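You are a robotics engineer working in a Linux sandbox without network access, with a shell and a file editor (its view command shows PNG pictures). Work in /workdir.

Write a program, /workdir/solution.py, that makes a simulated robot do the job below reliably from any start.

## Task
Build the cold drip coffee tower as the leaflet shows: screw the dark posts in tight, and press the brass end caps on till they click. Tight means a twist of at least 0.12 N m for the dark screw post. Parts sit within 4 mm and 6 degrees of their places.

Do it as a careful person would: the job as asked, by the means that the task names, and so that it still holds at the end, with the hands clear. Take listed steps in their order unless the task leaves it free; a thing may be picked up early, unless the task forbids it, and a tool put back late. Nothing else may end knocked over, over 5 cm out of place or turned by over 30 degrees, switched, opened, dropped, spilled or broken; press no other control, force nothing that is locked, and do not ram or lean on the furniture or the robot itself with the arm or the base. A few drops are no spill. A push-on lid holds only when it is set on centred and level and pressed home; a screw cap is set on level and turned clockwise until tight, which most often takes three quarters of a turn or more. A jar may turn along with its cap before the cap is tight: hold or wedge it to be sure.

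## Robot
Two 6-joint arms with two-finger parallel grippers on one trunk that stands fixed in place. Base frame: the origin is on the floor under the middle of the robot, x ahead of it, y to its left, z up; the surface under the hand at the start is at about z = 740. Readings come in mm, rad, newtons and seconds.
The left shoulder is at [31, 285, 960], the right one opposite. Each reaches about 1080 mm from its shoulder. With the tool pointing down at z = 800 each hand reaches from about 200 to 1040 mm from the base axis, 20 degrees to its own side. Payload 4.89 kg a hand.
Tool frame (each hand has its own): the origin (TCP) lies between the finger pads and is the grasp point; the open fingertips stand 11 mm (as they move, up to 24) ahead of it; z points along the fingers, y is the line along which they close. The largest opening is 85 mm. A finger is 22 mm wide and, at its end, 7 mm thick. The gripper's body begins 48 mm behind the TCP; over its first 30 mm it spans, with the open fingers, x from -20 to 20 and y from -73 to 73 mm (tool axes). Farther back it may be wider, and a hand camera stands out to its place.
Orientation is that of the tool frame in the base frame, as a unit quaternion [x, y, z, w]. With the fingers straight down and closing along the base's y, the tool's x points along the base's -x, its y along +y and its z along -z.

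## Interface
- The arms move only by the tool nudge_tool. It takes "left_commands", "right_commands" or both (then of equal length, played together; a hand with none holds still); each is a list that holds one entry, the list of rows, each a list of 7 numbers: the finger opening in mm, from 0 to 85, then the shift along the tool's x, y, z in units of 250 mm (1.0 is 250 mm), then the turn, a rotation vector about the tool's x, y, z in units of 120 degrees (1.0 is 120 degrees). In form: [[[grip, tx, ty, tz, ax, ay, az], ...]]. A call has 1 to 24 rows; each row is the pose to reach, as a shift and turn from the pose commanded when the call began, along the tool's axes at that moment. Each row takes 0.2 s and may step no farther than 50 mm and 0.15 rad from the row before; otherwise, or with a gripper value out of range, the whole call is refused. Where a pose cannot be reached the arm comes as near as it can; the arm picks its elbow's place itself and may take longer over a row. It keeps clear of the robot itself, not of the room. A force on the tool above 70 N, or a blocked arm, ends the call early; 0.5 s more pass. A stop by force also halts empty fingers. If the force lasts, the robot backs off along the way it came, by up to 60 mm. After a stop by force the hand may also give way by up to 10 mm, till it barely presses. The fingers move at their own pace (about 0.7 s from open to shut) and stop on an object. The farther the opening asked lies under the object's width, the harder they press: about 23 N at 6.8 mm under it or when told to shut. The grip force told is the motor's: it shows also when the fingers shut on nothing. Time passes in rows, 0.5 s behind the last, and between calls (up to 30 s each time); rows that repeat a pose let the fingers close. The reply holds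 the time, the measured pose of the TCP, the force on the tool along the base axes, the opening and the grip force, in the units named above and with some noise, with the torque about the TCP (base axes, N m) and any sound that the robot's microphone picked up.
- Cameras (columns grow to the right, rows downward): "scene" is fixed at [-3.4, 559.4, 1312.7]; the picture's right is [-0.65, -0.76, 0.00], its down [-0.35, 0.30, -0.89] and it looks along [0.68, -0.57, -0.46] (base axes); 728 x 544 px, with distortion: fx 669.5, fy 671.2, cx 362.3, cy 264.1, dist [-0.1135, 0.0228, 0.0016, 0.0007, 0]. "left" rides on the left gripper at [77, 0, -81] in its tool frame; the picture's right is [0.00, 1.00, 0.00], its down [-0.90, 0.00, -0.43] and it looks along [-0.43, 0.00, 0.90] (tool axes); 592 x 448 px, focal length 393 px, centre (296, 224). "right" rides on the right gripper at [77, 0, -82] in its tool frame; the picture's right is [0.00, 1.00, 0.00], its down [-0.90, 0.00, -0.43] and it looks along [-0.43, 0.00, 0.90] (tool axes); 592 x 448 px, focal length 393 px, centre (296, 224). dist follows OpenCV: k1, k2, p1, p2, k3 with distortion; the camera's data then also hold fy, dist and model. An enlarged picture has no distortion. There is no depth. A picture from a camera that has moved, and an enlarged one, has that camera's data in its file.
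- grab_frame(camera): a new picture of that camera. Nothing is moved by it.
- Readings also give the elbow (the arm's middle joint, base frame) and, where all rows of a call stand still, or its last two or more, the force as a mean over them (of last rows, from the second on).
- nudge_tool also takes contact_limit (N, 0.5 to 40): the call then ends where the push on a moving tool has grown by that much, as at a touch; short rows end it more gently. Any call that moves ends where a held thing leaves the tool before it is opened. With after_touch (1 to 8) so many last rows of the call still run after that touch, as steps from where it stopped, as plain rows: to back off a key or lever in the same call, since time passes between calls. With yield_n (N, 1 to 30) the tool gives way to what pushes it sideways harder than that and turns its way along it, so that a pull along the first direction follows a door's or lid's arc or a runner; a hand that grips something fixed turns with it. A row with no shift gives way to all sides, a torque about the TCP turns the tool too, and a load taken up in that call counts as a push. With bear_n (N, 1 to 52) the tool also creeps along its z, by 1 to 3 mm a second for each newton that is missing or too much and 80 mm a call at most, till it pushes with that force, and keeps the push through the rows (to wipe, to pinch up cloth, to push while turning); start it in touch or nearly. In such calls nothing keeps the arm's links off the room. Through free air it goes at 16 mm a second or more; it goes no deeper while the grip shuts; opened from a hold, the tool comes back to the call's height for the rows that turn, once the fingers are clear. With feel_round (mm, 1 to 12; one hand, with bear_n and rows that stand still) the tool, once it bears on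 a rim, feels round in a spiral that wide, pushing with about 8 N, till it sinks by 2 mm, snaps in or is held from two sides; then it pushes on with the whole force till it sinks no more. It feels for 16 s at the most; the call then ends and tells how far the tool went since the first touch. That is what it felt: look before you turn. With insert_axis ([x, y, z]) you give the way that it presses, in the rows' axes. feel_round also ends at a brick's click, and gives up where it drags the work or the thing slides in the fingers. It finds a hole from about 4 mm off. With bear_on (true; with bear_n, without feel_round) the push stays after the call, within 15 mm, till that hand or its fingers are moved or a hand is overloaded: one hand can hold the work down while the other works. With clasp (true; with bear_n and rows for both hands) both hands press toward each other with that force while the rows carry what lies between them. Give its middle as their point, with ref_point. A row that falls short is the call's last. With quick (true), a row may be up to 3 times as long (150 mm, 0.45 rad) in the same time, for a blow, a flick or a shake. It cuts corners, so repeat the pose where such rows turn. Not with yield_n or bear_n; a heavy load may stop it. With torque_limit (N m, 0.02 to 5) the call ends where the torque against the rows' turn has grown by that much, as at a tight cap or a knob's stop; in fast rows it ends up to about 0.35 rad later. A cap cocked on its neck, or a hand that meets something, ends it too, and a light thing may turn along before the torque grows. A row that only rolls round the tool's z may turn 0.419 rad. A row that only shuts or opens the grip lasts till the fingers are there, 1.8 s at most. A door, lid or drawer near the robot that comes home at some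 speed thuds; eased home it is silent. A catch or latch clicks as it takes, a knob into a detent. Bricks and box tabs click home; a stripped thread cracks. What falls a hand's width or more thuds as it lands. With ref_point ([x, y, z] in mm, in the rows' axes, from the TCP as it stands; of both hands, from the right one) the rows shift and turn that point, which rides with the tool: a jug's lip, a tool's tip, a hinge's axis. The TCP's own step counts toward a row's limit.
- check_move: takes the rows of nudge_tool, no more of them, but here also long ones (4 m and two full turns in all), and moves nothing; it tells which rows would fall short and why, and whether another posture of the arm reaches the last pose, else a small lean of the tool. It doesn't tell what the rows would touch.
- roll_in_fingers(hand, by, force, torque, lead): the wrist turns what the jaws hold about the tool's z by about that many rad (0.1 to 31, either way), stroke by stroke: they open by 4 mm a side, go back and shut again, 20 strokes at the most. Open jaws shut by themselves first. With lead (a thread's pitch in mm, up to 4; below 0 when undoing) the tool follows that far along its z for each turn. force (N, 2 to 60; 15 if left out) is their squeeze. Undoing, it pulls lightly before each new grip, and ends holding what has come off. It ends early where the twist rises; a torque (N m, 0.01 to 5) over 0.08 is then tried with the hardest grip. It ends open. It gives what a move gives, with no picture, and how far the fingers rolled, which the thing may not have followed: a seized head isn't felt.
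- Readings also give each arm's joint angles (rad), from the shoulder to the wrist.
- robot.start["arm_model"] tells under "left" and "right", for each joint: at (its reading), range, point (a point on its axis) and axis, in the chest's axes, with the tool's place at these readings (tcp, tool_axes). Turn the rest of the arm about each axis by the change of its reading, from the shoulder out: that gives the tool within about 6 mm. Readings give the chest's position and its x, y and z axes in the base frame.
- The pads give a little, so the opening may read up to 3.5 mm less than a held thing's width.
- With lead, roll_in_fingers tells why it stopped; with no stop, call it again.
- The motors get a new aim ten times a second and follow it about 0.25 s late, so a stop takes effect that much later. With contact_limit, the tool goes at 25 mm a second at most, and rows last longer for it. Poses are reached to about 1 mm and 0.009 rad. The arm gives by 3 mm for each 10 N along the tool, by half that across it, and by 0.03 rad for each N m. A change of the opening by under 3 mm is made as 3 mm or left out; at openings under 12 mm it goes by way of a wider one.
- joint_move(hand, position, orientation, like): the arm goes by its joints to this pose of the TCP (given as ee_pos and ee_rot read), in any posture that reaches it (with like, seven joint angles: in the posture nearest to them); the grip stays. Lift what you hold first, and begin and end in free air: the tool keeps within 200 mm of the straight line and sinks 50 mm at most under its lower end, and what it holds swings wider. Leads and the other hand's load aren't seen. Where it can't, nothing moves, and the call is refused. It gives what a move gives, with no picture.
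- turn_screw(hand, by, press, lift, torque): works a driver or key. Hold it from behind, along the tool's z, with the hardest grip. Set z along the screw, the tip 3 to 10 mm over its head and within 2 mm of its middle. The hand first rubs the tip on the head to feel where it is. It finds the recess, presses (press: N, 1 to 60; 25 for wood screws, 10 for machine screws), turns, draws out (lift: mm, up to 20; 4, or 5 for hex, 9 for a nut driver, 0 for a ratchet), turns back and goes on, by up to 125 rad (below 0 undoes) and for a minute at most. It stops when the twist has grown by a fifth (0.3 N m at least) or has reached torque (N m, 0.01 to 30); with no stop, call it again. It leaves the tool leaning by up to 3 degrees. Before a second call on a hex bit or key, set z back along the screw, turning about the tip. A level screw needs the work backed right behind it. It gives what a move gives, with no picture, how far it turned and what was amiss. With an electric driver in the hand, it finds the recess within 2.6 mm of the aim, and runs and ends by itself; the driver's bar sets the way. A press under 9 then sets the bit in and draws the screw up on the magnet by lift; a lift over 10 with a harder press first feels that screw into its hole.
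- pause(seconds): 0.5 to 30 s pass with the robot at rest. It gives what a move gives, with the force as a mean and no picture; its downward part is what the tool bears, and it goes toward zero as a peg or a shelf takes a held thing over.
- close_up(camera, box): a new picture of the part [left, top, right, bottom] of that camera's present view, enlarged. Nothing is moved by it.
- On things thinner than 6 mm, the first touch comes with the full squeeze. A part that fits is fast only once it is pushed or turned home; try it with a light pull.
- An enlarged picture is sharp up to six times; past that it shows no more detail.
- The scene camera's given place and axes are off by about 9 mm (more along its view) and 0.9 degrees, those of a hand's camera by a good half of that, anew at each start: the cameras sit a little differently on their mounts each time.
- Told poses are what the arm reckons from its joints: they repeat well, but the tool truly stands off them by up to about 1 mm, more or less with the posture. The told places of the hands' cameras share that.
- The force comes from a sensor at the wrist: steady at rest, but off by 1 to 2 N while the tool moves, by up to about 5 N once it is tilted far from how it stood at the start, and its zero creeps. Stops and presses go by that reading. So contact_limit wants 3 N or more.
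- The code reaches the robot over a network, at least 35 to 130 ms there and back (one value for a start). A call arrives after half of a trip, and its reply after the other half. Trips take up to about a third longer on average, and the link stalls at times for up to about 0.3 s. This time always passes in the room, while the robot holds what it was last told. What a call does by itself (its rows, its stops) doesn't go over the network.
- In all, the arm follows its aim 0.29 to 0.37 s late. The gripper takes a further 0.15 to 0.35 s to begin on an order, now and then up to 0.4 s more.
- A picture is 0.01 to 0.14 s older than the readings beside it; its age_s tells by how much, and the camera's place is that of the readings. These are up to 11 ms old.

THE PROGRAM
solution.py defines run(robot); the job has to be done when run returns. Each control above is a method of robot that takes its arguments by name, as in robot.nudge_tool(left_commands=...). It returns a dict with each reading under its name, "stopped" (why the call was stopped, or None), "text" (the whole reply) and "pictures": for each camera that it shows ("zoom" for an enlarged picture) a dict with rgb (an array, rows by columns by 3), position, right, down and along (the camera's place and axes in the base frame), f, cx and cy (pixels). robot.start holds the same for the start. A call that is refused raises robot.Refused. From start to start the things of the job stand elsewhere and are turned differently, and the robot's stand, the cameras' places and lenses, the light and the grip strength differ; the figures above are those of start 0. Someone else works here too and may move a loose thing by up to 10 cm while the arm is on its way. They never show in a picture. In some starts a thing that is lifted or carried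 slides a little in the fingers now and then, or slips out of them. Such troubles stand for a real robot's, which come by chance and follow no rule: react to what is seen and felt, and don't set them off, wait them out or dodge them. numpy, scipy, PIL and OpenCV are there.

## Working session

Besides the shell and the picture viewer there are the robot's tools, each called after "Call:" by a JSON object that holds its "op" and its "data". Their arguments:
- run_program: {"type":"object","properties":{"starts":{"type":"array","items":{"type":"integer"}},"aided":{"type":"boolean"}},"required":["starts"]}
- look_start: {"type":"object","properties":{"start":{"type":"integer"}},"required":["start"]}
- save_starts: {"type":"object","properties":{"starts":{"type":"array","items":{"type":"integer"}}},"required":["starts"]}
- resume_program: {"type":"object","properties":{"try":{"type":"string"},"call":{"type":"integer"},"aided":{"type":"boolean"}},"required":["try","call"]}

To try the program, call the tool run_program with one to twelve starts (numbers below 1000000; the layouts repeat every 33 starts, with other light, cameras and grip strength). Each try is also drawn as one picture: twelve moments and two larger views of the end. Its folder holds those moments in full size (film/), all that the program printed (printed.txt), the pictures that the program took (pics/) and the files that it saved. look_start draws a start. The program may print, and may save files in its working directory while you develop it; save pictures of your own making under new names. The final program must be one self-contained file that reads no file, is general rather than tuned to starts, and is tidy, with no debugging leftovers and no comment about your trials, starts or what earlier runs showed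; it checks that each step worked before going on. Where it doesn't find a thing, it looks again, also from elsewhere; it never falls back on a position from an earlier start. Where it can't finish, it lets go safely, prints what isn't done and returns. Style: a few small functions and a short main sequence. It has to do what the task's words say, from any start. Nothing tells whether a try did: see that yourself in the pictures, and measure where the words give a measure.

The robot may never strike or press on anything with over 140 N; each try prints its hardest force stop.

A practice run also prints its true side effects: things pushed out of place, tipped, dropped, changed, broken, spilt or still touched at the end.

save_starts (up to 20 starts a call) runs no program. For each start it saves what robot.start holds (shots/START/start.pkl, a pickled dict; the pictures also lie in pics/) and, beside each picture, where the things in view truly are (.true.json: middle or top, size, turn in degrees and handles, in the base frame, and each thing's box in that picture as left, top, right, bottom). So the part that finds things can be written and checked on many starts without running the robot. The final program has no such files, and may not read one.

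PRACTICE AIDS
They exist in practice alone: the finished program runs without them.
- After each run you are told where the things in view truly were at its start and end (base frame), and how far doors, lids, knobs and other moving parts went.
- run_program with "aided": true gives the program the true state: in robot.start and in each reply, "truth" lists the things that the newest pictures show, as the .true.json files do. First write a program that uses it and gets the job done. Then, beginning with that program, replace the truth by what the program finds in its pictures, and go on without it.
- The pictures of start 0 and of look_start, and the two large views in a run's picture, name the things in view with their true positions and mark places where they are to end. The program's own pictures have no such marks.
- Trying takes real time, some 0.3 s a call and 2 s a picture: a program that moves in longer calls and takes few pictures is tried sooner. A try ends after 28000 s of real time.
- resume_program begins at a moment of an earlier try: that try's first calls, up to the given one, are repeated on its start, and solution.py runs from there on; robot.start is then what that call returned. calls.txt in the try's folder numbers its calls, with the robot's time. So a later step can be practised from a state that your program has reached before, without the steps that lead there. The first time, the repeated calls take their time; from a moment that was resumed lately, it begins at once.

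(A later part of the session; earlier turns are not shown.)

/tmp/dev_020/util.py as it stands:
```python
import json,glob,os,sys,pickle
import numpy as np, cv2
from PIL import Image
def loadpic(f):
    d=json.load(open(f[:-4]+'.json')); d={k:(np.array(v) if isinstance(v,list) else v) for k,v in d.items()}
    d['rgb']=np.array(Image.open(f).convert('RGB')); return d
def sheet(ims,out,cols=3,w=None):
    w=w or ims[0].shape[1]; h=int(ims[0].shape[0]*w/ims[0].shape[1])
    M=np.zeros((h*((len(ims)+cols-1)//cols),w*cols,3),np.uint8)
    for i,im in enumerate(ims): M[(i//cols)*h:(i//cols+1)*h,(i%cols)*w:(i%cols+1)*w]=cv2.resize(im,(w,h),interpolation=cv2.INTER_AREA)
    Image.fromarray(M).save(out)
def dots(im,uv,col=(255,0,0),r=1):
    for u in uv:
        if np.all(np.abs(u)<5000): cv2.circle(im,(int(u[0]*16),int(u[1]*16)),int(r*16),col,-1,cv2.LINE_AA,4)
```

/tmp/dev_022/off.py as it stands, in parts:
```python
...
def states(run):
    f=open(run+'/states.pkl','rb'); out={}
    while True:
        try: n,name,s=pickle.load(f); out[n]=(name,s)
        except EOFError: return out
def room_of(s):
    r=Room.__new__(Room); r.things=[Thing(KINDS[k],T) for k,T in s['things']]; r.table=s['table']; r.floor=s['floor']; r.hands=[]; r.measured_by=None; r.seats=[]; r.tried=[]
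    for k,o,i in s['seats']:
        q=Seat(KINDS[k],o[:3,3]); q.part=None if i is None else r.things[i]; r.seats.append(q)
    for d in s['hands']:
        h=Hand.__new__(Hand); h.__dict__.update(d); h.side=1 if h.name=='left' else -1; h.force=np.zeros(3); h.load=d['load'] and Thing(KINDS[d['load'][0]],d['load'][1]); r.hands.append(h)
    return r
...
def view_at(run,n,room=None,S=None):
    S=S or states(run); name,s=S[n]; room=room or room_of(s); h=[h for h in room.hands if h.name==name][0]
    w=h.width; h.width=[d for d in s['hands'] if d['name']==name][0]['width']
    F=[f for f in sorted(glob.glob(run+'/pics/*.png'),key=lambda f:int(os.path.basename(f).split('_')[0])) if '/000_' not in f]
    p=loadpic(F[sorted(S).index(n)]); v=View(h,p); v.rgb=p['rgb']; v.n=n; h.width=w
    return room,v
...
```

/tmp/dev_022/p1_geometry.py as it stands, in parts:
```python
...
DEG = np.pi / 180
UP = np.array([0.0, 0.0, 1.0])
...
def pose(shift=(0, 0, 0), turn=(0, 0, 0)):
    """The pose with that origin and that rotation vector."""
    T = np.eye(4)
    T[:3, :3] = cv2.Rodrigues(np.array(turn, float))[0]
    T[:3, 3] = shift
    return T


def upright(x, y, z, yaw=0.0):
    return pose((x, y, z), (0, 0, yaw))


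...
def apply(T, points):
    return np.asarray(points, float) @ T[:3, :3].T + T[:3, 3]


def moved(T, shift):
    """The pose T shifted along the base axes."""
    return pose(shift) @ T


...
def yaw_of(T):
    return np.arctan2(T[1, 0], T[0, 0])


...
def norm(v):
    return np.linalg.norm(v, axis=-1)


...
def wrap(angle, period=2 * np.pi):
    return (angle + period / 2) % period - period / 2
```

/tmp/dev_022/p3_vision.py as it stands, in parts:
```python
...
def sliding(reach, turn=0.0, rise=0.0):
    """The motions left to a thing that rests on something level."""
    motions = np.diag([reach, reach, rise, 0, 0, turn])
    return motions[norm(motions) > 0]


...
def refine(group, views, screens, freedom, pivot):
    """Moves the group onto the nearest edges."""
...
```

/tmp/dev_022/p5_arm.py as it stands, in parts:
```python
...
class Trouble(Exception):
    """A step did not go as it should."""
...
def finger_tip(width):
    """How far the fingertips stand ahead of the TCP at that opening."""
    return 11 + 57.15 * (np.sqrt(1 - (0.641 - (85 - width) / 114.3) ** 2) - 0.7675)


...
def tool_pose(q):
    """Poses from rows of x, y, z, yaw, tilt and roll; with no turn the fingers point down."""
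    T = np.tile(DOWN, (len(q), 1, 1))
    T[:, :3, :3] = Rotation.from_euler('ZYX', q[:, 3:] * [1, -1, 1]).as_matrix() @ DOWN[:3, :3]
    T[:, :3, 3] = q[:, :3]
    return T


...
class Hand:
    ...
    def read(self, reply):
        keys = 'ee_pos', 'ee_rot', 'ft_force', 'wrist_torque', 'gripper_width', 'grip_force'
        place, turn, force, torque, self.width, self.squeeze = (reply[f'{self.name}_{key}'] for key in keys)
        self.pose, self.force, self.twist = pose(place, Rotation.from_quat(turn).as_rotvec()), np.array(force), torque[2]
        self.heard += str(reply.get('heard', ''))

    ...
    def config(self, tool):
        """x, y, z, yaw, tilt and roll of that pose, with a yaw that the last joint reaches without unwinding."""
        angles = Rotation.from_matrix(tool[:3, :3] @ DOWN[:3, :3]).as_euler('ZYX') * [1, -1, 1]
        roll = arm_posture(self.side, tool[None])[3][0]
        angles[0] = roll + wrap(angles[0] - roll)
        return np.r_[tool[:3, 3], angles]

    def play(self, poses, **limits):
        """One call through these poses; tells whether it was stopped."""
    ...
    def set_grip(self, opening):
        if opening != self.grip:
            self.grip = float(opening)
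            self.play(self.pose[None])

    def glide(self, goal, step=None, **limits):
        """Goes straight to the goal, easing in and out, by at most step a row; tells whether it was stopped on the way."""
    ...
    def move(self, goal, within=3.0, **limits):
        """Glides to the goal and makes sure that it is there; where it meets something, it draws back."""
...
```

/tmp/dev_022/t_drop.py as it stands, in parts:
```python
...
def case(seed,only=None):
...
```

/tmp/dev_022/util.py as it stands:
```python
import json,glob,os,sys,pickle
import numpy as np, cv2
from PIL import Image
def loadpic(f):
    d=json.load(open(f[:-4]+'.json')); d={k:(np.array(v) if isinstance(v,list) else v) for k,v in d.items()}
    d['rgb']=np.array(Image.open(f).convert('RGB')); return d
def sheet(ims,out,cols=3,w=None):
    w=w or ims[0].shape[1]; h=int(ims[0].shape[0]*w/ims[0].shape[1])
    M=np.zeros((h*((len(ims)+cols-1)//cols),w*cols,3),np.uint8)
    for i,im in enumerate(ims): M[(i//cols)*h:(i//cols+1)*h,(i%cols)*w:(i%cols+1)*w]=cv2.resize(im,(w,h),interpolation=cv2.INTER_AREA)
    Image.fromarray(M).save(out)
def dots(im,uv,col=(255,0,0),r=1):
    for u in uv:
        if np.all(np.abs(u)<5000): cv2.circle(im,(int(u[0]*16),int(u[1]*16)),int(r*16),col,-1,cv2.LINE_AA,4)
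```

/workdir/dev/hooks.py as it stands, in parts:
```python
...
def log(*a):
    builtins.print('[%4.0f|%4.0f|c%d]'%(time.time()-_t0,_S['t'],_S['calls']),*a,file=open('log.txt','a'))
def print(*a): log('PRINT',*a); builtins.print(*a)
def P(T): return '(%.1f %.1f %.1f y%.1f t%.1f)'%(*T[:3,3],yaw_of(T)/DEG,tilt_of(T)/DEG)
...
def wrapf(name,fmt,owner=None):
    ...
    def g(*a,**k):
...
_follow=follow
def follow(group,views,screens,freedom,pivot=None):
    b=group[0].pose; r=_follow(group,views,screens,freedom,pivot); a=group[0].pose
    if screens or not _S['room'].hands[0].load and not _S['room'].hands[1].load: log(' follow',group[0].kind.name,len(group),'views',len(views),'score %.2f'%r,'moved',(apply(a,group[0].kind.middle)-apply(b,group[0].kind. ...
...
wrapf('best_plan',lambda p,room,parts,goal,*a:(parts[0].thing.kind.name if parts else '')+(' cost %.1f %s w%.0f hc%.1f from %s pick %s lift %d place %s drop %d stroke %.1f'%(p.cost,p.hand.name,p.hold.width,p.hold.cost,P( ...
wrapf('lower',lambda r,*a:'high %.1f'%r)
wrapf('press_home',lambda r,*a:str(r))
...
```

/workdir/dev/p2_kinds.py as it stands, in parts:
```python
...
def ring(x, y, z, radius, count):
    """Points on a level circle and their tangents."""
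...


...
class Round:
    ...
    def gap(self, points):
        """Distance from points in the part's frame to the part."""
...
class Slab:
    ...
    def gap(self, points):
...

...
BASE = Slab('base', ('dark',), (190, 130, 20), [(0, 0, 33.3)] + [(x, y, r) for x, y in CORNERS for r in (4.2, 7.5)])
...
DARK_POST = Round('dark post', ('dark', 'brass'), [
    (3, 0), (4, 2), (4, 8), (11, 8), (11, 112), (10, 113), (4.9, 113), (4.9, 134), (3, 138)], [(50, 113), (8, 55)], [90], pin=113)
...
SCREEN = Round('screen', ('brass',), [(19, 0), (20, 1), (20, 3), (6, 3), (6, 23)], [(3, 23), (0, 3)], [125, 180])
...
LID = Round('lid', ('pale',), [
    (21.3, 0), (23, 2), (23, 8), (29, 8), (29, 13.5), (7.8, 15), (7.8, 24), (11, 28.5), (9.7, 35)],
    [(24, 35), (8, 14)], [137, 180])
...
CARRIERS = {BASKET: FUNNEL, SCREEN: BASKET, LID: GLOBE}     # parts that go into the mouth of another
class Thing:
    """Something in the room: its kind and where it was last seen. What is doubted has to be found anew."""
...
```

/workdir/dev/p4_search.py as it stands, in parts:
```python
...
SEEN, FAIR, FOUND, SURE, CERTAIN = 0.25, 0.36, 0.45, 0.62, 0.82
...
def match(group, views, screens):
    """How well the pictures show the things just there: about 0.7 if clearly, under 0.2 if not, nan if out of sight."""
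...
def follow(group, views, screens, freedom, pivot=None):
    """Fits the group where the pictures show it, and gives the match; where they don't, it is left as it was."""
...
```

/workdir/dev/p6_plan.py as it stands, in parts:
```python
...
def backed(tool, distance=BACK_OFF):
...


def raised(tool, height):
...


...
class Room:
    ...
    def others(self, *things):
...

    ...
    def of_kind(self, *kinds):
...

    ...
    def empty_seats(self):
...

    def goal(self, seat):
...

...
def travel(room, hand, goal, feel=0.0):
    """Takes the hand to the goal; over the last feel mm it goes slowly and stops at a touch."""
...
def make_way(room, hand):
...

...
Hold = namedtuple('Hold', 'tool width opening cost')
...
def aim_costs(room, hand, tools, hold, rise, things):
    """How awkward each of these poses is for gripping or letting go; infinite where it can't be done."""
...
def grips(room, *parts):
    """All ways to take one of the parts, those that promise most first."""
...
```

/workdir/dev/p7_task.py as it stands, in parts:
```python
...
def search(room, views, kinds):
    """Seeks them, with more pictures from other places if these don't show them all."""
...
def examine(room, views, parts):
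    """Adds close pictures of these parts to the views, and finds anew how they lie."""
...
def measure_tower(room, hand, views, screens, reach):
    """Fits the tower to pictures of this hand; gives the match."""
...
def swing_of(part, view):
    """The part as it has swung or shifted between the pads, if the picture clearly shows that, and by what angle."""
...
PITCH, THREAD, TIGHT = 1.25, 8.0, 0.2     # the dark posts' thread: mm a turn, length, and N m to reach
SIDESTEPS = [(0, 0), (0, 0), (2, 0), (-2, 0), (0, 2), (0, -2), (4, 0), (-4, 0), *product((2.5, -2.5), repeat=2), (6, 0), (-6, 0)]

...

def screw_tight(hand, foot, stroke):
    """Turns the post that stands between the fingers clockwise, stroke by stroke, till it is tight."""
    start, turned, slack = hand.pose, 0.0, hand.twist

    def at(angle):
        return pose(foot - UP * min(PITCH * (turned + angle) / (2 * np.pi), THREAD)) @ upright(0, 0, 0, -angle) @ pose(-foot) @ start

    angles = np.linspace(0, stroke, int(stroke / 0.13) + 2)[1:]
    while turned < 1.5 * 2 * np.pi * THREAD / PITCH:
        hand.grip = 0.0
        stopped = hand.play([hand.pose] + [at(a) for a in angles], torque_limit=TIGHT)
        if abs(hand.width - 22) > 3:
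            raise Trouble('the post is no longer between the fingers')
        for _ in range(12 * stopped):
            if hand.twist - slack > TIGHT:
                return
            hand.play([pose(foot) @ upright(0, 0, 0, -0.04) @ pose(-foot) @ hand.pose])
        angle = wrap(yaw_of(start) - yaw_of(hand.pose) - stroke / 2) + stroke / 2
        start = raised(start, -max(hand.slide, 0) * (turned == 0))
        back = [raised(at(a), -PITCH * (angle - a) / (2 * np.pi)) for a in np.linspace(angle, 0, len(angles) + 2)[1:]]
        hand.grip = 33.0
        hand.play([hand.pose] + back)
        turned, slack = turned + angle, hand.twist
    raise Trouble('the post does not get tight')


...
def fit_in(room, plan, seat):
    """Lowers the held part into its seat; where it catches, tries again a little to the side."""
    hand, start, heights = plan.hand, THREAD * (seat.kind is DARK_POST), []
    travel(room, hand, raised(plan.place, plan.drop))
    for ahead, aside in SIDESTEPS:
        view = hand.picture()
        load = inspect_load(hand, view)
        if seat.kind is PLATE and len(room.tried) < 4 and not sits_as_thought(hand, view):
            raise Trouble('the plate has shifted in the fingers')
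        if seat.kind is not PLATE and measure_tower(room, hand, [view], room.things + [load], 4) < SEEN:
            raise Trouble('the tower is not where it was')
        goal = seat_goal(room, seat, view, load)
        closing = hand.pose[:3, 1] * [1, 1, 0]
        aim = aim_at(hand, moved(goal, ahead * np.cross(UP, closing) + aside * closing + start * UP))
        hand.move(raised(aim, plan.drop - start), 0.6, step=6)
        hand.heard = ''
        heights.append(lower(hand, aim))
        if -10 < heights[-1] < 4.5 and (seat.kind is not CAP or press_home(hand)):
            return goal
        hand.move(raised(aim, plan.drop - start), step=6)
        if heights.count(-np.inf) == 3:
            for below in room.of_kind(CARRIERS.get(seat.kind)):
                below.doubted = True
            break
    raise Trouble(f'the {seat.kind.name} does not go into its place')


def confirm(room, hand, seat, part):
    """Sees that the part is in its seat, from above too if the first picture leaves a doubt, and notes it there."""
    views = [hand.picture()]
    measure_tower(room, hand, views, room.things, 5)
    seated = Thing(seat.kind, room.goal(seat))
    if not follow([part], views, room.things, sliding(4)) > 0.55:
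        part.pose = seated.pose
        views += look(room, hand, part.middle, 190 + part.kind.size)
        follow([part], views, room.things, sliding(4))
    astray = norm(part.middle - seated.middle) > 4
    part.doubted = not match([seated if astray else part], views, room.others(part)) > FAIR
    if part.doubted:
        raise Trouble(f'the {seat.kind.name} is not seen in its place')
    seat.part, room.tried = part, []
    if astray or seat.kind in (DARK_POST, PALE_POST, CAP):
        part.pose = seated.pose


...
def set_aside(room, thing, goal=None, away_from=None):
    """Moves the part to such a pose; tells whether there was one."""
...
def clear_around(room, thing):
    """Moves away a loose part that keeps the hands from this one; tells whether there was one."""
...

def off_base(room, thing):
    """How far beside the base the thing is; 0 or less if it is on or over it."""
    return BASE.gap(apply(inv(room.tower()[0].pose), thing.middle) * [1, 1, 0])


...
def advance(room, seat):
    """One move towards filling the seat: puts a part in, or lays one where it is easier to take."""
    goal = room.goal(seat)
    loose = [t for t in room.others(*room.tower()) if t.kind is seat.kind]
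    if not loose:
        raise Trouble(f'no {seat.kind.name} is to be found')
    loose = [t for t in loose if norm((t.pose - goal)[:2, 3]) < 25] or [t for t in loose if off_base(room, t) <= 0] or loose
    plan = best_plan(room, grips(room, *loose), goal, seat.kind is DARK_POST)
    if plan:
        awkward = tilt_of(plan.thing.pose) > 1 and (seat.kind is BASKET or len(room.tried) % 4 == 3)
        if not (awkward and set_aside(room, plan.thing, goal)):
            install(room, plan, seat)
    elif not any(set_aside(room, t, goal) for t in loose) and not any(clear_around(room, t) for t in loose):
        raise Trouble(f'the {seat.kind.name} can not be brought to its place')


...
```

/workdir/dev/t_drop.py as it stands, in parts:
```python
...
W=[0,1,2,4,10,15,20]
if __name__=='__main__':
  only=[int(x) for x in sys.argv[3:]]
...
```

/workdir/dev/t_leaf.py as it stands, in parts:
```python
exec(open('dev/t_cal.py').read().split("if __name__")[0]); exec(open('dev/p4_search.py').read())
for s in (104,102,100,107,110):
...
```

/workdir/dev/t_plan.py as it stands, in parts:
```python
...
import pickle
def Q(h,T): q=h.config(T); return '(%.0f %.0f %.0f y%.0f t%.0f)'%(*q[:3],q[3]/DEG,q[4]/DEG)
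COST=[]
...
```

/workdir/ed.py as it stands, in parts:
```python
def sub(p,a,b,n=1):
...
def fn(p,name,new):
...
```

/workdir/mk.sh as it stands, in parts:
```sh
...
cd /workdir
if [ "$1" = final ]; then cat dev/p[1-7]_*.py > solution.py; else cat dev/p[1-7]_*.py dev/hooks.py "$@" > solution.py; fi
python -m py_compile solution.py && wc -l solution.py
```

View /workdir/pics/v.png

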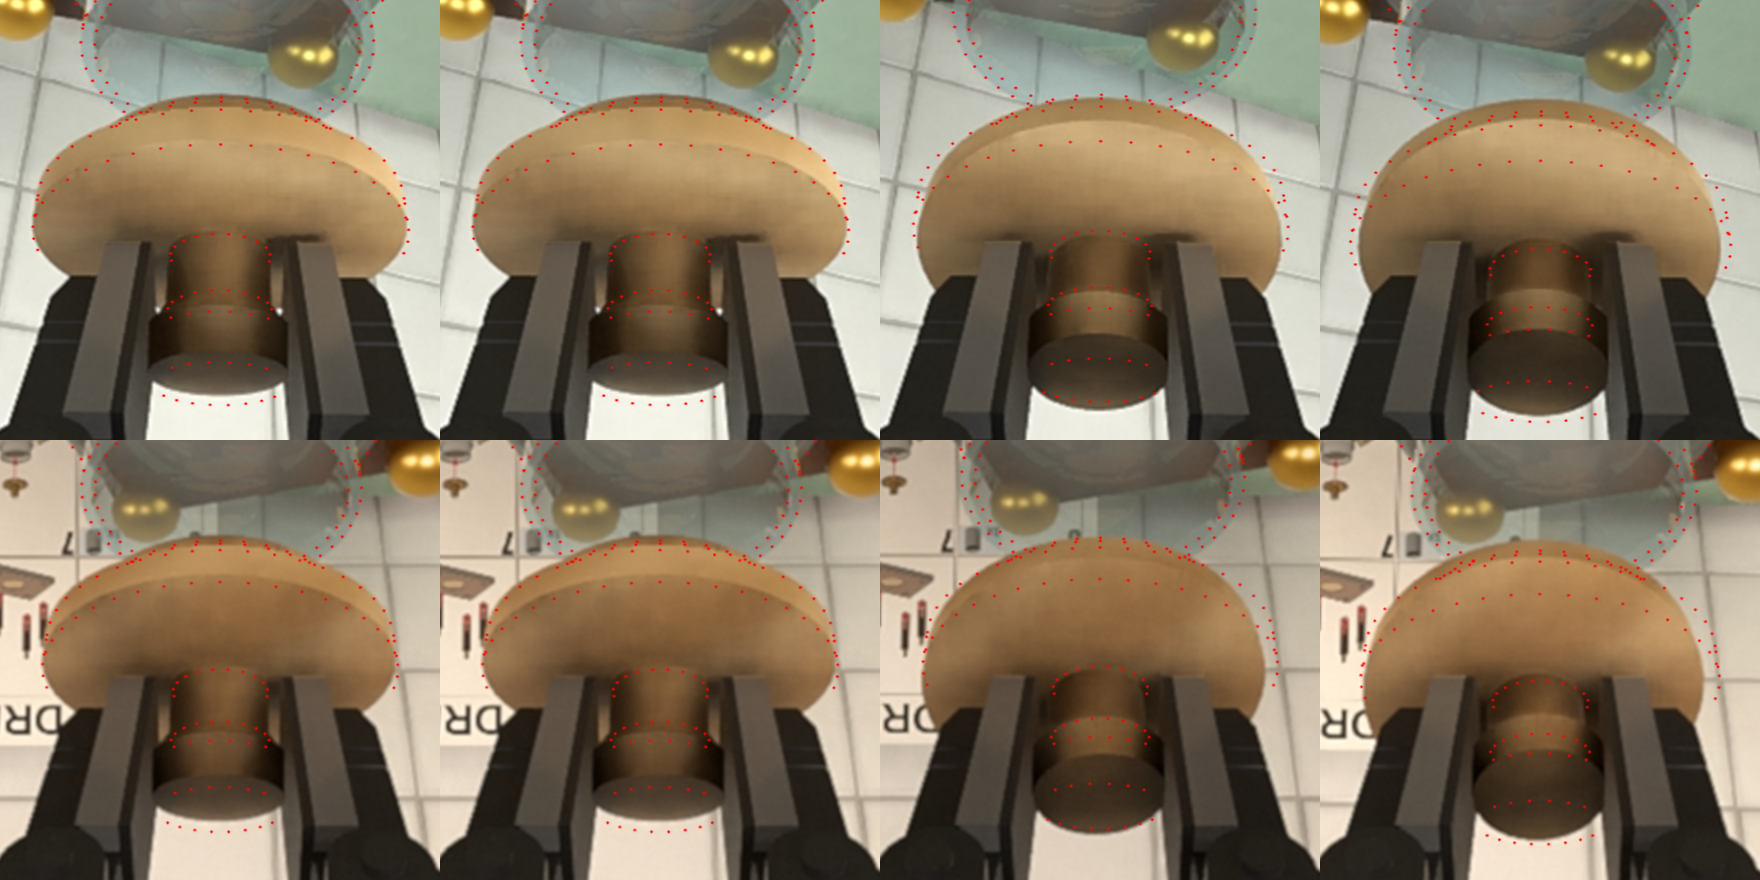

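```bash
cd /workdir && cat > dev/t_b.py <<'EOF'
exec(open('/workdir/dev/off.py').read())
import re
for run in sorted(glob.glob('runs/027_*'))+['runs/023_start25','runs/026_start28']:
    S=states(run); L=open(run+'/log.txt',errors='ignore').read().split('\n'); seen=Counter()
    for i,l in enumerate(L):
        m=re.search(r'c(\d+)\] inspect_load (lid|basket|screen)',l)
        if not m or int(m.group(1)) not in S: continue
        seen[m.group(2)]+=1
        if seen[m.group(2)]>(4 if m.group(2)=='lid' else 1): continue
        n=int(m.group(1)); room,v=view_at(run,n,None,S); h=v.hand; load=Thing(h.load.kind,v.tool@h.load.pose)
        hi=next((x.split()[-1] for x in L[i:i+14] if 'lower high' in x),'-')
        b=room.of_kind(CARRIERS[load.kind])
        if not b: continue
        b=b[0]; measure_tower(room,h,[v],room.things+[load],4); sc=room.others(b)+[load]
        a=copy(b); sa=follow([a],[v],sc,sliding(2.5)); c=copy(b); refine([c],[v],sc,sliding(2.5),c.middle); s_c=match([c],[v],sc); base=room.of_kind(BASE)[0].middle
        sw=swing_of(load,v)
        print(run[5:],n,load.kind.name,'hi',hi,'known',(b.middle-base)[:2].round(1),'%.2f'%match([b],[v],sc),'fit',(a.middle-base)[:2].round(1),'%.2f'%sa,'refine',(c.middle-base)[:2].round(1),'%.2f'%s_c,'swing %.0f'%(sw[1]/DEG),'%.2f %.2f'%(match([load],[v],[]),match([sw[0]],[v],[])),flush=True)
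EOF
python dev/t_b.py
```

```text
027_start200 363 basket hi 49.8 known [0.5 0. ] 0.83 fit [3.8 0.2] 0.59 refine [ 0.6 -0. ] 0.85 swing 0 0.64 0.64
027_start200 421 screen hi 0.7 known [1.6 0.3] 0.46 fit [ 1.4 -0.4] 0.59 refine [ 1.3 -0.1] 0.54 swing 0 0.51 0.51
027_start200 825 lid hi 0.1 known [ 0.2 -0.7] 0.86 fit [ 0.1 -0.5] 0.89 refine [ 0.1 -0.5] 0.90 swing 0 0.53 0.53
027_start201 418 basket hi 0.6 known [ 2.  -0.8] 0.49 fit [3.1 0.7] 0.56 refine [ 2.4 -1.2] 0.58 swing 0 0.57 0.57
027_start201 441 screen hi -0.5 known [2.2 1.3] 0.61 fit [2.2 1.2] 0.62 refine [2.2 1.2] 0.62 swing 0 0.48 0.48
027_start201 698 lid hi 4.6 known [-0.2  0.5] 0.63 fit [ 2.5 -0.1] 0.63 refine [-0.3  0.1] 0.74 swing 0 0.30 0.30
027_start201 704 lid hi 6.3 known [-0.2  0.5] 0.62 fit [2.8 0. ] 0.62 refine [0.2 0.4] 0.74 swing 7 0.39 0.68
027_start201 712 lid hi 6.1 known [-0.2  0.5] 0.61 fit [ 3.1 -0. ] 0.59 refine [0.3 0.3] 0.72 swing 13 0.38 0.60
027_start201 720 lid hi 5.9 known [-0.2  0.5] 0.59 fit [0.4 0.4] 0.74 refine [0.4 0.4] 0.71 swing 16 0.30 0.62
027_start202 361 basket hi 0.3 known [ 0.2 -0.7] 0.80 fit [ 0.2 -0.7] 0.80 refine [ 0.2 -0.7] 0.80 swing 0 0.56 0.56
027_start202 382 screen hi -0.4 known [-0.6 -2.1] 0.60 fit [-0.6 -2.1] 0.61 refine [-0.6 -2.1] 0.61 swing 8 0.49 0.71
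027_start202 644 lid hi 0.6 known [ 0.1 -0.2] 0.77 fit [-0.2 -0.3] 0.85 refine [-0.2 -0.3] 0.85 swing 0 0.58 0.58
027_start203 348 basket hi 3.5 known [0.1 0.1] 0.93 fit [-0.2  0.2] 0.90 refine [-0.2  0.2] 0.90 swing 2 0.56 0.89
027_start203 372 screen hi -0.2 known [2.8 2.4] 0.35 fit [0.9 1.1] 0.59 refine [2.9 1.6] 0.45 swing 9 0.47 0.70
027_start203 763 lid hi 0.3 known [ 0.8 -0.6] 0.75 fit [ 0.3 -0.7] 0.88 refine [ 0.3 -0.7] 0.88 swing 0 0.52 0.52
027_start204 429 basket hi -0.1 known [-0.7 -1.8] 0.34 fit [1.5 0.6] 0.86 refine [1.4 0.5] 0.85 swing 0 0.37 0.37
027_start204 516 screen hi 0.5 known [ 2.2 -0. ] 0.60 fit [ 1.7 -0.1] 0.65 refine [ 1.7 -0.1] 0.64 swing 0 0.41 0.41
027_start204 1070 lid hi -0.7 known [ 0.3 -0.4] 0.74 fit [-0.3 -0.5] 0.86 refine [-0.3 -0.5] 0.86 swing 0 0.53 0.53
027_start205 350 basket hi 2.4 known [-0.3 -0.1] 0.85 fit [-0.4 -0.3] 0.85 refine [-0.4 -0.3] 0.85 swing 1 0.59 0.90
027_start205 373 screen hi -0.9 known [ 1.2 -1.2] 0.52 fit [ 0.1 -0.3] 0.61 refine [ 0.4 -1. ] 0.62 swing 0 0.48 0.48
027_start205 625 lid hi 0.8 known [ 0.2 -0.3] 0.70 fit [-0.3 -0.4] 0.85 refine [-0.3 -0.4] 0.84 swing 0 0.29 0.29
027_start206 377 basket hi 0.3 known [ 0.9 -0. ] 0.82 fit [3.6 1.9] 0.51 refine [1.1 0. ] 0.82 swing 0 0.70 0.70
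027_start206 399 screen hi 0.3 known [1.6 1.4] 0.49 fit [2.  1.8] 0.68 refine [2.  1.8] 0.68 swing 0 0.51 0.51
027_start206 657 lid hi 5.7 known [3.  1.8] 0.51 fit [2.8 2.5] 0.52 refine [2.6 1.3] 0.57 swing 0 0.34 0.34
027_start206 663 lid hi 6.2 known [3.  1.9] 0.55 fit [3.  2.5] 0.58 refine [3.  1.7] 0.55 swing 8 0.31 0.66
027_start206 671 lid hi 2.9 known [3.  1.8] 0.53 fit [3.1 2.6] 0.59 refine [3.  1.5] 0.51 swing 16 0.32 0.65
027_start207 764 basket hi 0.5 known [-0.1  0.4] 0.90 fit [-0.3  0.1] 0.89 refine [-0.3  0.1] 0.89 swing 0 0.45 0.45
027_start207 791 screen hi 0.4 known [ 1.8 -0.2] 0.67 fit [ 1.5 -0.2] 0.70 refine [ 1.5 -0.2] 0.70 swing 0 0.47 0.47
027_start207 1051 lid hi 0.3 known [ 0.4 -0.1] 0.46 fit [-0.4 -0.9] 0.68 refine [-0.4 -0.9] 0.70 swing 0 0.37 0.37
027_start208 443 basket hi 0.0 known [ 0.8 -0.3] 0.84 fit [ 1.1 -0.1] 0.82 refine [ 1.1 -0.1] 0.83 swing 0 0.61 0.61
027_start208 466 screen hi -0.5 known [0.6 0.2] 0.67 fit [0.6 0.2] 0.66 refine [0.6 0.2] 0.66 swing 0 0.54 0.54
027_start208 798 lid hi 5.4 known [1.3 0.5] 0.68 fit [3.6 2.1] 0.63 refine [0.8 0.8] 0.78 swing 0 0.30 0.30
027_start208 805 lid hi 6.1 known [1.3 0.5] 0.77 fit [4.1 2. ] 0.68 refine [1.2 0.7] 0.77 swing 9 0.34 0.68
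027_start208 813 lid hi 5.0 known [1.3 0.5] 0.75 fit [4.1 1.9] 0.63 refine [1.3 0.7] 0.76 swing 14 0.38 0.66
027_start208 819 lid hi 6.5 known [1.3 0.5] 0.76 fit [3.9 1.9] 0.67 refine [1.2 0.7] 0.78 swing 14 0.35 0.66
027_start209 835 basket hi 56.5 known [2.9 1.4] 0.24 fit [0.3 3.9] 0.58 refine [3.1 2.3] 0.34 swing 0 0.32 0.32
023_start25 349 basket hi 0.1 known [-0.4  0.7] 0.82 fit [-0.6  0.5] 0.84 refine [-0.6  0.5] 0.84 swing 0 0.54 0.54
023_start25 371 screen hi 0.4 known [-0.7  0.9] 0.56 fit [-0.7  0.6] 0.59 refine [-0.7  0.7] 0.59 swing 0 0.46 0.46
023_start25 630 lid hi 4.1 known [2.5 1.7] 0.65 fit [2.1 1.8] 0.68 refine [2.1 1.8] 0.68 swing 0 0.49 0.49
026_start28 557 basket hi 0.5 known [0.8 0.7] 0.84 fit [4.  0.8] 0.64 refine [0.6 0.6] 0.81 swing 0 0.68 0.68
026_start28 580 screen hi 0.5 known [0.2 0.4] 0.55 fit [ 0. -0.] 0.52 refine [0.  0.2] 0.51 swing 0 0.33 0.33
026_start28 1075 lid hi 5.1 known [ 3.8 -1.1] 0.40 fit [3.1 0.8] 0.58 refine [3.1 0.1] 0.59 swing 0 0.45 0.45
026_start28 1083 lid hi 5.4 known [ 3.8 -1.1] 0.37 fit [1.1 0. ] 0.82 refine [ 3.4 -0.1] 0.52 swing 9 0.39 0.70
026_start28 1090 lid hi 4.5 known [ 3.8 -1.1] 0.41 fit [1.  0.1] 0.83 refine [3.3 0.2] 0.58 swing 12 0.27 0.72
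026_start28 1098 lid hi 5.0 known [ 3.8 -1.1] 0.41 fit [1.2 0.1] 0.83 refine [3.5 0.1] 0.52 swing 4 0.36 0.65
```

```bash
cd /workdir && cat > /tmp/e1.py <<'EOF'
import sys; sys.path.insert(0,'/workdir')
from ed import *
fn('p4_search.py','follow','''def follow(group, views, screens, freedom):
    """Fits the group where the pictures show it, and gives the match; where they don't, it is left as it was."""
    fits = []
    for fitting in (refine, fit):
        copies = [copy(thing) for thing in group]
        around = [screen for screen in screens if screen not in group] + copies
        fitting(copies, views, around, freedom, copies[0].middle)
        fits.append((match(copies, views, around), copies))
    score, copies = max(fits, key=lambda found: np.nan_to_num(found[0]))
    for thing, fitted in zip(group, copies) if score > SEEN else ():
        thing.pose = fitted.pose
    return score
''')
sub('hooks.py','def follow(group,views,screens,freedom,pivot=None):','def follow(group,views,screens,freedom):')
sub('hooks.py','_follow(group,views,screens,freedom,pivot)','_follow(group,views,screens,freedom)')
fn('p7_task.py','screw_tight','''def twist_taken(hand, foot, slack):
    """Turns on in small steps till the twist seems to be there; opens, and gives how much of it that took away."""
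    for _ in range(12):
        if hand.twist - slack > TIGHT:
            break
        hand.play([pose(foot) @ upright(0, 0, 0, -0.04) @ pose(-foot) @ hand.pose])
    twist = hand.twist
    hand.set_grip(OPEN_ON_POST)
    return twist - hand.twist


def screw_tight(hand, foot, stroke):
    """Turns the post that stands between the fingers clockwise, stroke by stroke, till it is tight."""
    start, turned, slack = hand.pose, 0.0, hand.twist

    def at(angle):
        sunk = min(PITCH * (turned + angle) / (2 * np.pi), THREAD)
        return pose(foot - UP * sunk) @ upright(0, 0, 0, -angle) @ pose(-foot) @ start

    angles = np.linspace(0, stroke, int(stroke / 0.13) + 2)[1:]
    while turned < 1.5 * 2 * np.pi * THREAD / PITCH:
        hand.grip = 0.0
        stopped = hand.play([hand.pose] + [at(a) for a in angles], torque_limit=TIGHT)
        if abs(hand.width - 22) > 3:
            raise Trouble('the post is no longer between the fingers')
        if stopped and twist_taken(hand, foot, slack) > 0.85 * TIGHT:
            return
        angle = wrap(yaw_of(start) - yaw_of(hand.pose) - stroke / 2) + stroke / 2
        start = raised(start, -max(hand.slide, 0) * (turned == 0))
        back = [raised(at(a), -PITCH * (angle - a) / (2 * np.pi)) for a in np.linspace(angle, 0, len(angles) + 2)[1:]]
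        hand.grip = OPEN_ON_POST
        hand.play([hand.pose] + back)
        turned, slack = turned + angle, hand.twist
    raise Trouble('the post does not get tight')
''')
sub('p7_task.py',"SIDESTEPS = [","OPEN_ON_POST = 33.0                       # the opening between two strokes\nSIDESTEPS = [")
sub('p7_task.py','''        hand.move(raised(aim, plan.drop - start), step=6)
        if heights''','''        hand.move(raised(aim, plan.drop - start), step=6)
        hand.levered = hand.levered or seat.kind in (LID, SCREEN)
        if heights''')
EOF
python /tmp/e1.py; grep -n "follow(" dev/p*.py; grep -a -E "play" runs/027_start208/log.txt | grep -a -A4 -E "torque_limit.*(asked|measured)" | cut -c1-150 | head -40
```

```text
dev/p4_search.py:147:def follow(group, views, screens, freedom):
dev/p7_task.py:105:    if tower and follow(tower, facing(tower[0], views), room.things, sliding(12, 10 * DEG)) < SEEN:
dev/p7_task.py:117:            gone = not follow([thing], near, room.things, leeway(thing, 8)) > (FOUND + SURE) / 2
dev/p7_task.py:138:    score = follow(plain, views, screens, sliding(reach, reach / 2 * DEG))
dev/p7_task.py:241:    if not follow([thing], [hand.picture()], room.things, leeway(thing, 7)) > (FAIR if len(room.tried) < 4 else SEEN):
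dev/p7_task.py:360:        follow([seen], [view], room.others(below) + [load], sliding(2.5))
dev/p7_task.py:398:    if not follow([part], views, room.things, sliding(4)) > 0.55:
dev/p7_task.py:401:        follow([part], views, room.things, sliding(4))
[ 477| 464|c146]   play r 16 {'torque_limit': 0.2} (916.2 -106.2 846.9 y14 t30) err [ 1.9 -1.7 -0.2] g0 w21.2 sq42 [-1.6, -0.9, 0.6] tw -0.28  the amo
[ 477| 465|c147]   play r 1  (916.2 -106.3 846.9 y13 t30) err [ 0.  -0.1  0. ] g0 w21.2 sq42 [-2.6, -0.4, 0.1] tw 0.13  
[ 478| 466|c148]   play r 1  (916.3 -106.4 846.9 y11 t30) err [ 0.1 -0.1  0. ] g0 w21.2 sq42 [-2.8, -0.6, 0.2] tw 0.14  
[ 479| 467|c149]   play r 1  (916.5 -106.5 846.9 y9 t30) err [ 0.2 -0.1  0. ] g0 w21.2 sq42 [-1.4, -1.7, 0.2] tw 0.53  
[ 479| 468|c150]   play r 1  (916.4 -106.3 846.9 y8 t30) err [-0.1  0.2  0. ] g34 w34.4 sq0 [-3.1, -0.2, 0.0] tw -0.04  
--
[ 597| 704|c213]   play r 16 {'torque_limit': 0.2} (889.2 -20.1 853.2 y22 t30) err [-0.6 -5.  -0.2] g0 w21.6 sq42 [-1.9, -0.5, 0.0] tw -0.28  the amou
[ 598| 705|c214]   play r 1  (889.3 -20.0 853.2 y21 t30) err [ 0.2 -0.1  0. ] g0 w21.6 sq42 [-2.0, -1.4, 0.4] tw 0.52  
[ 598| 706|c215]   play r 1  (889.2 -19.9 853.2 y20 t30) err [-0.1  0.1  0. ] g35 w35.2 sq0 [-2.5, -0.4, 0.1] tw -0.07  
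[ 600| 710|c216]   play r 11 {'contact_limit': 15} (856.5 -31.9 914.1 y20 t30) err [0.1 0.2 0.3] g35 w35.2 sq0 [-2.5, -0.3, -0.2] tw -0.05  
[ 607| 718|c218]   play r 18  (449.1 -449.0 1150.5 y-0 t0) err [-0.9  1.   0.5] g35 w35.2 sq0 [-0.3, -0.2, -0.2] tw -0.02  
--
[ 777|1063|c299]   play l 16 {'torque_limit': 0.2} (770.5 -136.1 841.1 y-16 t15) err [-4.8 -2.7 -2.4] g0 w21.6 sq42 [-0.5, -0.2, 0.4] tw -0.28  the am
[ 778|1064|c300]   play l 1  (770.5 -136.0 841.1 y-17 t15) err [-0.  -0.1  0. ] g0 w21.6 sq41 [0.5, 0.1, 1.3] tw 0.17  
[ 778|1065|c301]   play l 1  (770.5 -135.9 841.1 y-18 t15) err [0.  0.1 0. ] g35 w35.2 sq0 [0.7, 0.3, 1.1] tw -0.03  
[ 779|1069|c302]   play l 11 {'contact_limit': 15} (753.2 -129.9 908.7 y-18 t15) err [-0.2  0.2 -0. ] g35 w35.2 sq0 [0.7, 1.5, -0.5] tw -0.09  
[ 782|1071|c304]   play l 1  (753.3 -129.9 908.6 y-18 t15) err [ 0.1  0.  -0.1] g35 w35.2 sq0 [0.9, 1.3, -0.4] tw -0.08  
--
[ 883|1275|c348]   play l 22 {'torque_limit': 0.2} (761.2 -49.2 856.5 y-42 t1) err [-0.2  0.9  2.1] g0 w21.2 sq42 [0.4, 0.1, 1.9] tw -0.2  the amount 
[ 884|1276|c349]   play l 1  (761.2 -49.2 856.5 y-43 t1) err [-0.  0.  0.] g0 w21.2 sq42 [-0.6, 1.0, 1.4] tw 0.22  
[ 885|1277|c350]   play l 1  (761.2 -49.2 856.5 y-44 t1) err [0. 0. 0.] g34 w34.0 sq0 [-0.6, 1.0, 1.0] tw -0.01  
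[ 886|1281|c351]   play l 11 {'contact_limit': 15} (760.5 -48.8 927.0 y-44 t1) err [-0.1  0.1  0.5] g34 w34.0 sq0 [0.2, 0.9, 0.4] tw 0.0  
[ 890|1286|c353]   play l 18  (449.0 450.0 1148.2 y-0 t0) err [-1.   0.  -1.8] g34 w34.0 sq0 [0.4, 0.7, 0.4] tw 0.0  
```

```bash
cd /workdir && cat > dev/t_b.py <<'EOF'
exec(open('/workdir/dev/off.py').read())
import re
for run in sorted(glob.glob('runs/027_*')):
    S=states(run); L=open(run+'/log.txt',errors='ignore').read(); out=[]
    for m in re.finditer(r'c(\d+)\] screw_tight done',L):
        n=min(k for k in S if k>int(m.group(1))); room,v=view_at(run,n,None,S); h=v.hand
        measure_tower(room,h,[v],room.things,5); seat=room.empty_seats()[0]; part=room.things[-1]; part.pose=room.goal(seat); z=part.pose[2,3]
        ms=[match([Thing(DARK_POST,raised(part.pose,d))],[v],room.others(part)) for d in (0,4,8)]
        s=follow([part],[v],room.things,sliding(0,rise=9)); a=part.pose[2,3]-z
        part.pose=room.goal(seat); s2=follow([part],[v],room.things,sliding(2,rise=9))
        out.append('%4.1f %.2f/%4.1f %.2f'%(a,s,part.pose[2,3]-z,s2))
    print(run[5:],' | '.join(out),flush=True)
EOF
python dev/t_b.py
```

```text
027_start200  0.6 0.76/-1.2 0.80 |  0.6 0.80/-0.1 0.80 |  0.6 0.76/ 0.7 0.76 |  1.3 0.62/ 0.5 0.63
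027_start201  0.7 0.75/ 0.4 0.75 |  0.7 0.59/ 0.5 0.80 |  0.3 0.75/ 0.3 0.77 |  0.9 0.54/ 1.4 0.55
027_start202  0.3 0.82/-0.2 0.84 |  0.5 0.77/-0.2 0.80 |  0.5 0.77/ 0.0 0.77 |  0.3 0.61/ 1.6 0.60
027_start203  0.7 0.81/ 0.4 0.81 |  0.2 0.72/ 0.2 0.77 |  0.4 0.61/ 0.4 0.63 |  0.8 0.66/ 0.5 0.69
027_start204  0.3 0.81/-0.3 0.79 |  0.7 0.79/ 0.0 0.80 |  0.4 0.77/-0.1 0.75 |  0.7 0.51/ 2.3 0.52
027_start205  0.5 0.83/-0.0 0.82 |  0.4 0.80/ 0.1 0.81 |  0.2 0.59/ 0.2 0.67 | -4.9 0.56/-1.0 0.76
027_start206  0.4 0.78/-0.1 0.79 |  0.8 0.67/ 0.5 0.69 |  0.3 0.62/ 0.2 0.67 |  0.9 0.54/ 0.8 0.63
027_start207  0.8 0.75/ 0.8 0.78 |  0.4 0.70/ 0.4 0.71 |  0.3 0.72/-0.1 0.76 |  0.1 0.64/-0.6 0.63
027_start208  0.8 0.79/ 0.5 0.79 |  0.6 0.58/ 0.2 0.78 |  0.1 0.78/ 0.2 0.78 |  0.8 0.63/ 0.9 0.63
027_start209  7.1 0.72/ 6.7 0.71 |  0.6 0.76/ 0.5 0.78 | -0.1 0.73/ 0.1 0.75 |  0.6 0.65/ 1.9 0.65
```

```bash
cd /workdir && cat > /tmp/e1.py <<'EOF'
import sys; sys.path.insert(0,'/workdir')
from ed import *
sub('p7_task.py','''    seated = Thing(seat.kind, room.goal(seat))
    if not follow''','''    seated = Thing(seat.kind, room.goal(seat))
    if seat.kind is DARK_POST and stands_proud(copy(seated), views, room.others(part)):
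        part.doubted = True
        raise Trouble('the post is not screwed home')
    if not follow''')
sub('p7_task.py','''def confirm(room''','''def stands_proud(post, views, screens):
    """Whether the pictures show the post higher up than that."""
    home = post.pose[2, 3]
    return follow([post], views, screens, sliding(0, rise=THREAD + 1)) > FOUND and post.pose[2, 3] > home + 3.5


def confirm(room''')
open('/workdir/dev/p6_plan.py','a').write('''

SHUT = Hold(None, 0.0, 0.0, 0.0)
Drag = namedtuple('Drag', 'cost hand tool shift')


def drag_gain(room, thing, shift):
    """How much more room and how much better a reach that shift gives the part; minus infinity if it is barred."""
    balls = thing.balls()
    centres = balls[:, :3] + np.linspace(0, 1, 6)[:, None, None] * shift
    gaps = np.min([t.gap(centres) for t in room.others(thing)], 0) - balls[:, 3]
    x = centres[..., 0].mean(1)
    merit = np.minimum(gaps, 50).mean(1) - 0.5 * abs(x - np.clip(x, room.table[:, 0].min() + 100, 850))
    return merit[-1] - merit[0] if gaps.min() > min(gaps[0].min(), 0) - 2 else -np.inf


def drag_starts(thing, way):
    """Points for the shut fingertips, behind the part or on top of it, each with the length of its stroke."""
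    balls, middle = thing.balls(), thing.middle
    level = apply(thing.pose, thing.kind.hull)[:, 2].min()
    in_line = balls[abs((balls[:, :3] - middle) @ np.cross(UP, way)) < 12]
    behind = max((middle - in_line[:, :3]) @ way + in_line[:, 3], default=thing.kind.size) + 16
    yield np.r_[(middle - behind * way)[:2], level + 1], 70
    for x, y, z, radius in balls[::len(balls) // 12 + 1]:
        yield np.array([x, y, z + radius]), 20


def best_drag(room, thing):
    """The best way to draw a part that can't be gripped to a better place with the shut fingers, or None."""
    turns = tool_pose(np.array([[0, 0, 0, yaw * DEG, tilt * DEG, 0] for yaw in range(-180, 180, 30) for tilt in (0, 15, 30, 45)]))
    turns = backed(turns, finger_tip(0))
    turns[:, 2, 3] += 3 + 10 * abs(turns[:, 2, 0])
    drags = []
    for way in ring(0, 0, 0, 1, 16)[0]:
        gains = {length: drag_gain(room, thing, length * way) for length in (20, 70)}
        for (point, length), hand in product(drag_starts(thing, way), room.hands):
            tools, shift = moved(turns, point), length * way
            if gains[length] > 1:
                costs = aim_costs(room, hand, tools, SHUT, 40, room.things) - gains[length] / 2
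                costs += aim_costs(room, hand, moved(tools, shift), SHUT, 40, room.others(thing))
                drags.append(Drag(costs.min(), hand, tools[costs.argmin()], shift))
    return min((drag for drag in drags if drag.cost < np.inf), key=score_of, default=None)
''')
sub('p7_task.py','''def off_base(room''','''def drag_clear(room, thing):
    """Draws the part along with the shut fingertips to where it is easier to take; tells whether there was a way."""
    drag = best_drag(room, thing)
    if drag:
        hand, thing.doubted = drag.hand, True
        make_way(room, hand)
        hand.set_grip(0)
        travel(room, hand, backed(drag.tool), feel=50)
        if not hand.glide(drag.tool, 4, contact_limit=5):
            hand.glide(raised(drag.tool, -15), 1.5, contact_limit=4)
        hand.glide(moved(hand.pose, drag.shift), 3.5, bear_n=4)
        hand.glide(raised(hand.pose, 40), 6, contact_limit=15)
        examine(room, [], [thing])
    return bool(drag)


def off_base(room''')
sub('p7_task.py','''    elif not any(set_aside(room, t, goal) for t in loose) and not any(clear_around(room, t) for t in loose):
''','''    elif not any(set_aside(room, t, goal) for t in loose) and not any(step(room, t) for step in (clear_around, drag_clear) for t in loose):
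''')
sub('hooks.py',"wrapf('lower'","wrapf('best_drag',lambda d,room,t:t.kind.name+P(t.pose)+(' cost %.1f %s %s %s'%(d.cost,d.hand.name,Q(d.hand,d.tool),d.shift.round()) if d else ' NONE'))\nwrapf('twist_taken',lambda r,*a:'%.2f'%r)\nwrapf('lower'")
EOF
python /tmp/e1.py; cat > dev/t_b.py <<'EOF'
src=open('/workdir/dev/t_drop.py').read(); exec(src[:src.index("if __name__")])
def Q(h,T): q=h.config(T); return '(%.0f %.0f %.0f y%.0f t%.0f)'%(*q[:3],q[3]/DEG,q[4]/DEG)
def go(room,t,tag):
    out=''; t0=time.time()
    for _ in range(4):
        d=best_drag(room,t)
        if not d: out+=' NONE'; break
        out+=' [%.1f %s %s]'%(d.cost,Q(d.hand,d.tool),d.shift[:2].round()); t.pose=moved(t.pose,d.shift*(0.75 if norm(d.shift)>30 else .5))
        if any(np.isfinite(g.costs.min()) for g in grips(room,t)): out+=' GRIP'; break
    print(tag,t.kind.name,t.middle.round(),out,'%.0fs'%(time.time()-t0),flush=True)
S=states('runs/026_start12'); room=room_of(S[min(k for k in S if k>664)][1]); go(room,room.of_kind(SCREEN)[0],'s12')
for seed in (3,32,65,69,87,121,140):
    l,k,room,seat,t,goal,tilt=case(seed,[]); go(room,t,seed)
EOF
python dev/t_b.py
```

```text
s12 screen [ 826. -292.  752.]  NONE 7s
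3 dark post [855.  83. 751.]  [-4.3 (768 105 784 y-30 t30) [ 11. -17.]] [-1.5 (808 91 791 y-0 t15) [ 11. -17.]] GRIP 31s
32 dark post [1009.  321.  751.]  [-1.1 (953 368 782 y-60 t45) [11. 17.]] [-2.8 (959 376 782 y-60 t45) [11. 17.]] [-3.8 (967 381 784 y-60 t30) [11. 17.]] GRIP 21s
65 dark post [ 981. -102.  751.]  [-3.3 (1015 -124 791 y30 t30) [-20.  -4.]] [-3.7 (1005 -126 791 y30 t30) [-20.   4.]] [-3.9 (1001 -143 791 y30 t30) [-20.  -4.]] [-2.9 (991 -145 791 y30 t30) [-17. -11.]] GRIP 29s
69 pale post [842. -29. 751.]  [-1.7 (758 -1 791 y-60 t15) [ 17. -11.]] [-2.1 (766 -7 791 y-60 t15) [20. -4.]] [-1.4 (776 -9 791 y-60 t15) [20. -4.]] NONE 53s
87 pale post [973. -19. 751.]  NONE 1s
121 pale post [ 752. -189.  751.]  [-0.0 (746 -231 791 y150 t30) [20.  4.]] GRIP 10s
140 pale post [1012.   37.  751.]  [-1.0 (977 45 791 y-60 t30) [-11. -17.]] [0.5 (971 37 791 y-60 t30) [-20.  -4.]] [1.0 (1006 65 791 y-30 t30) [ -4. -20.]] [2.7 (999 58 789 y-30 t45) [  4. -20.]] 31s
```

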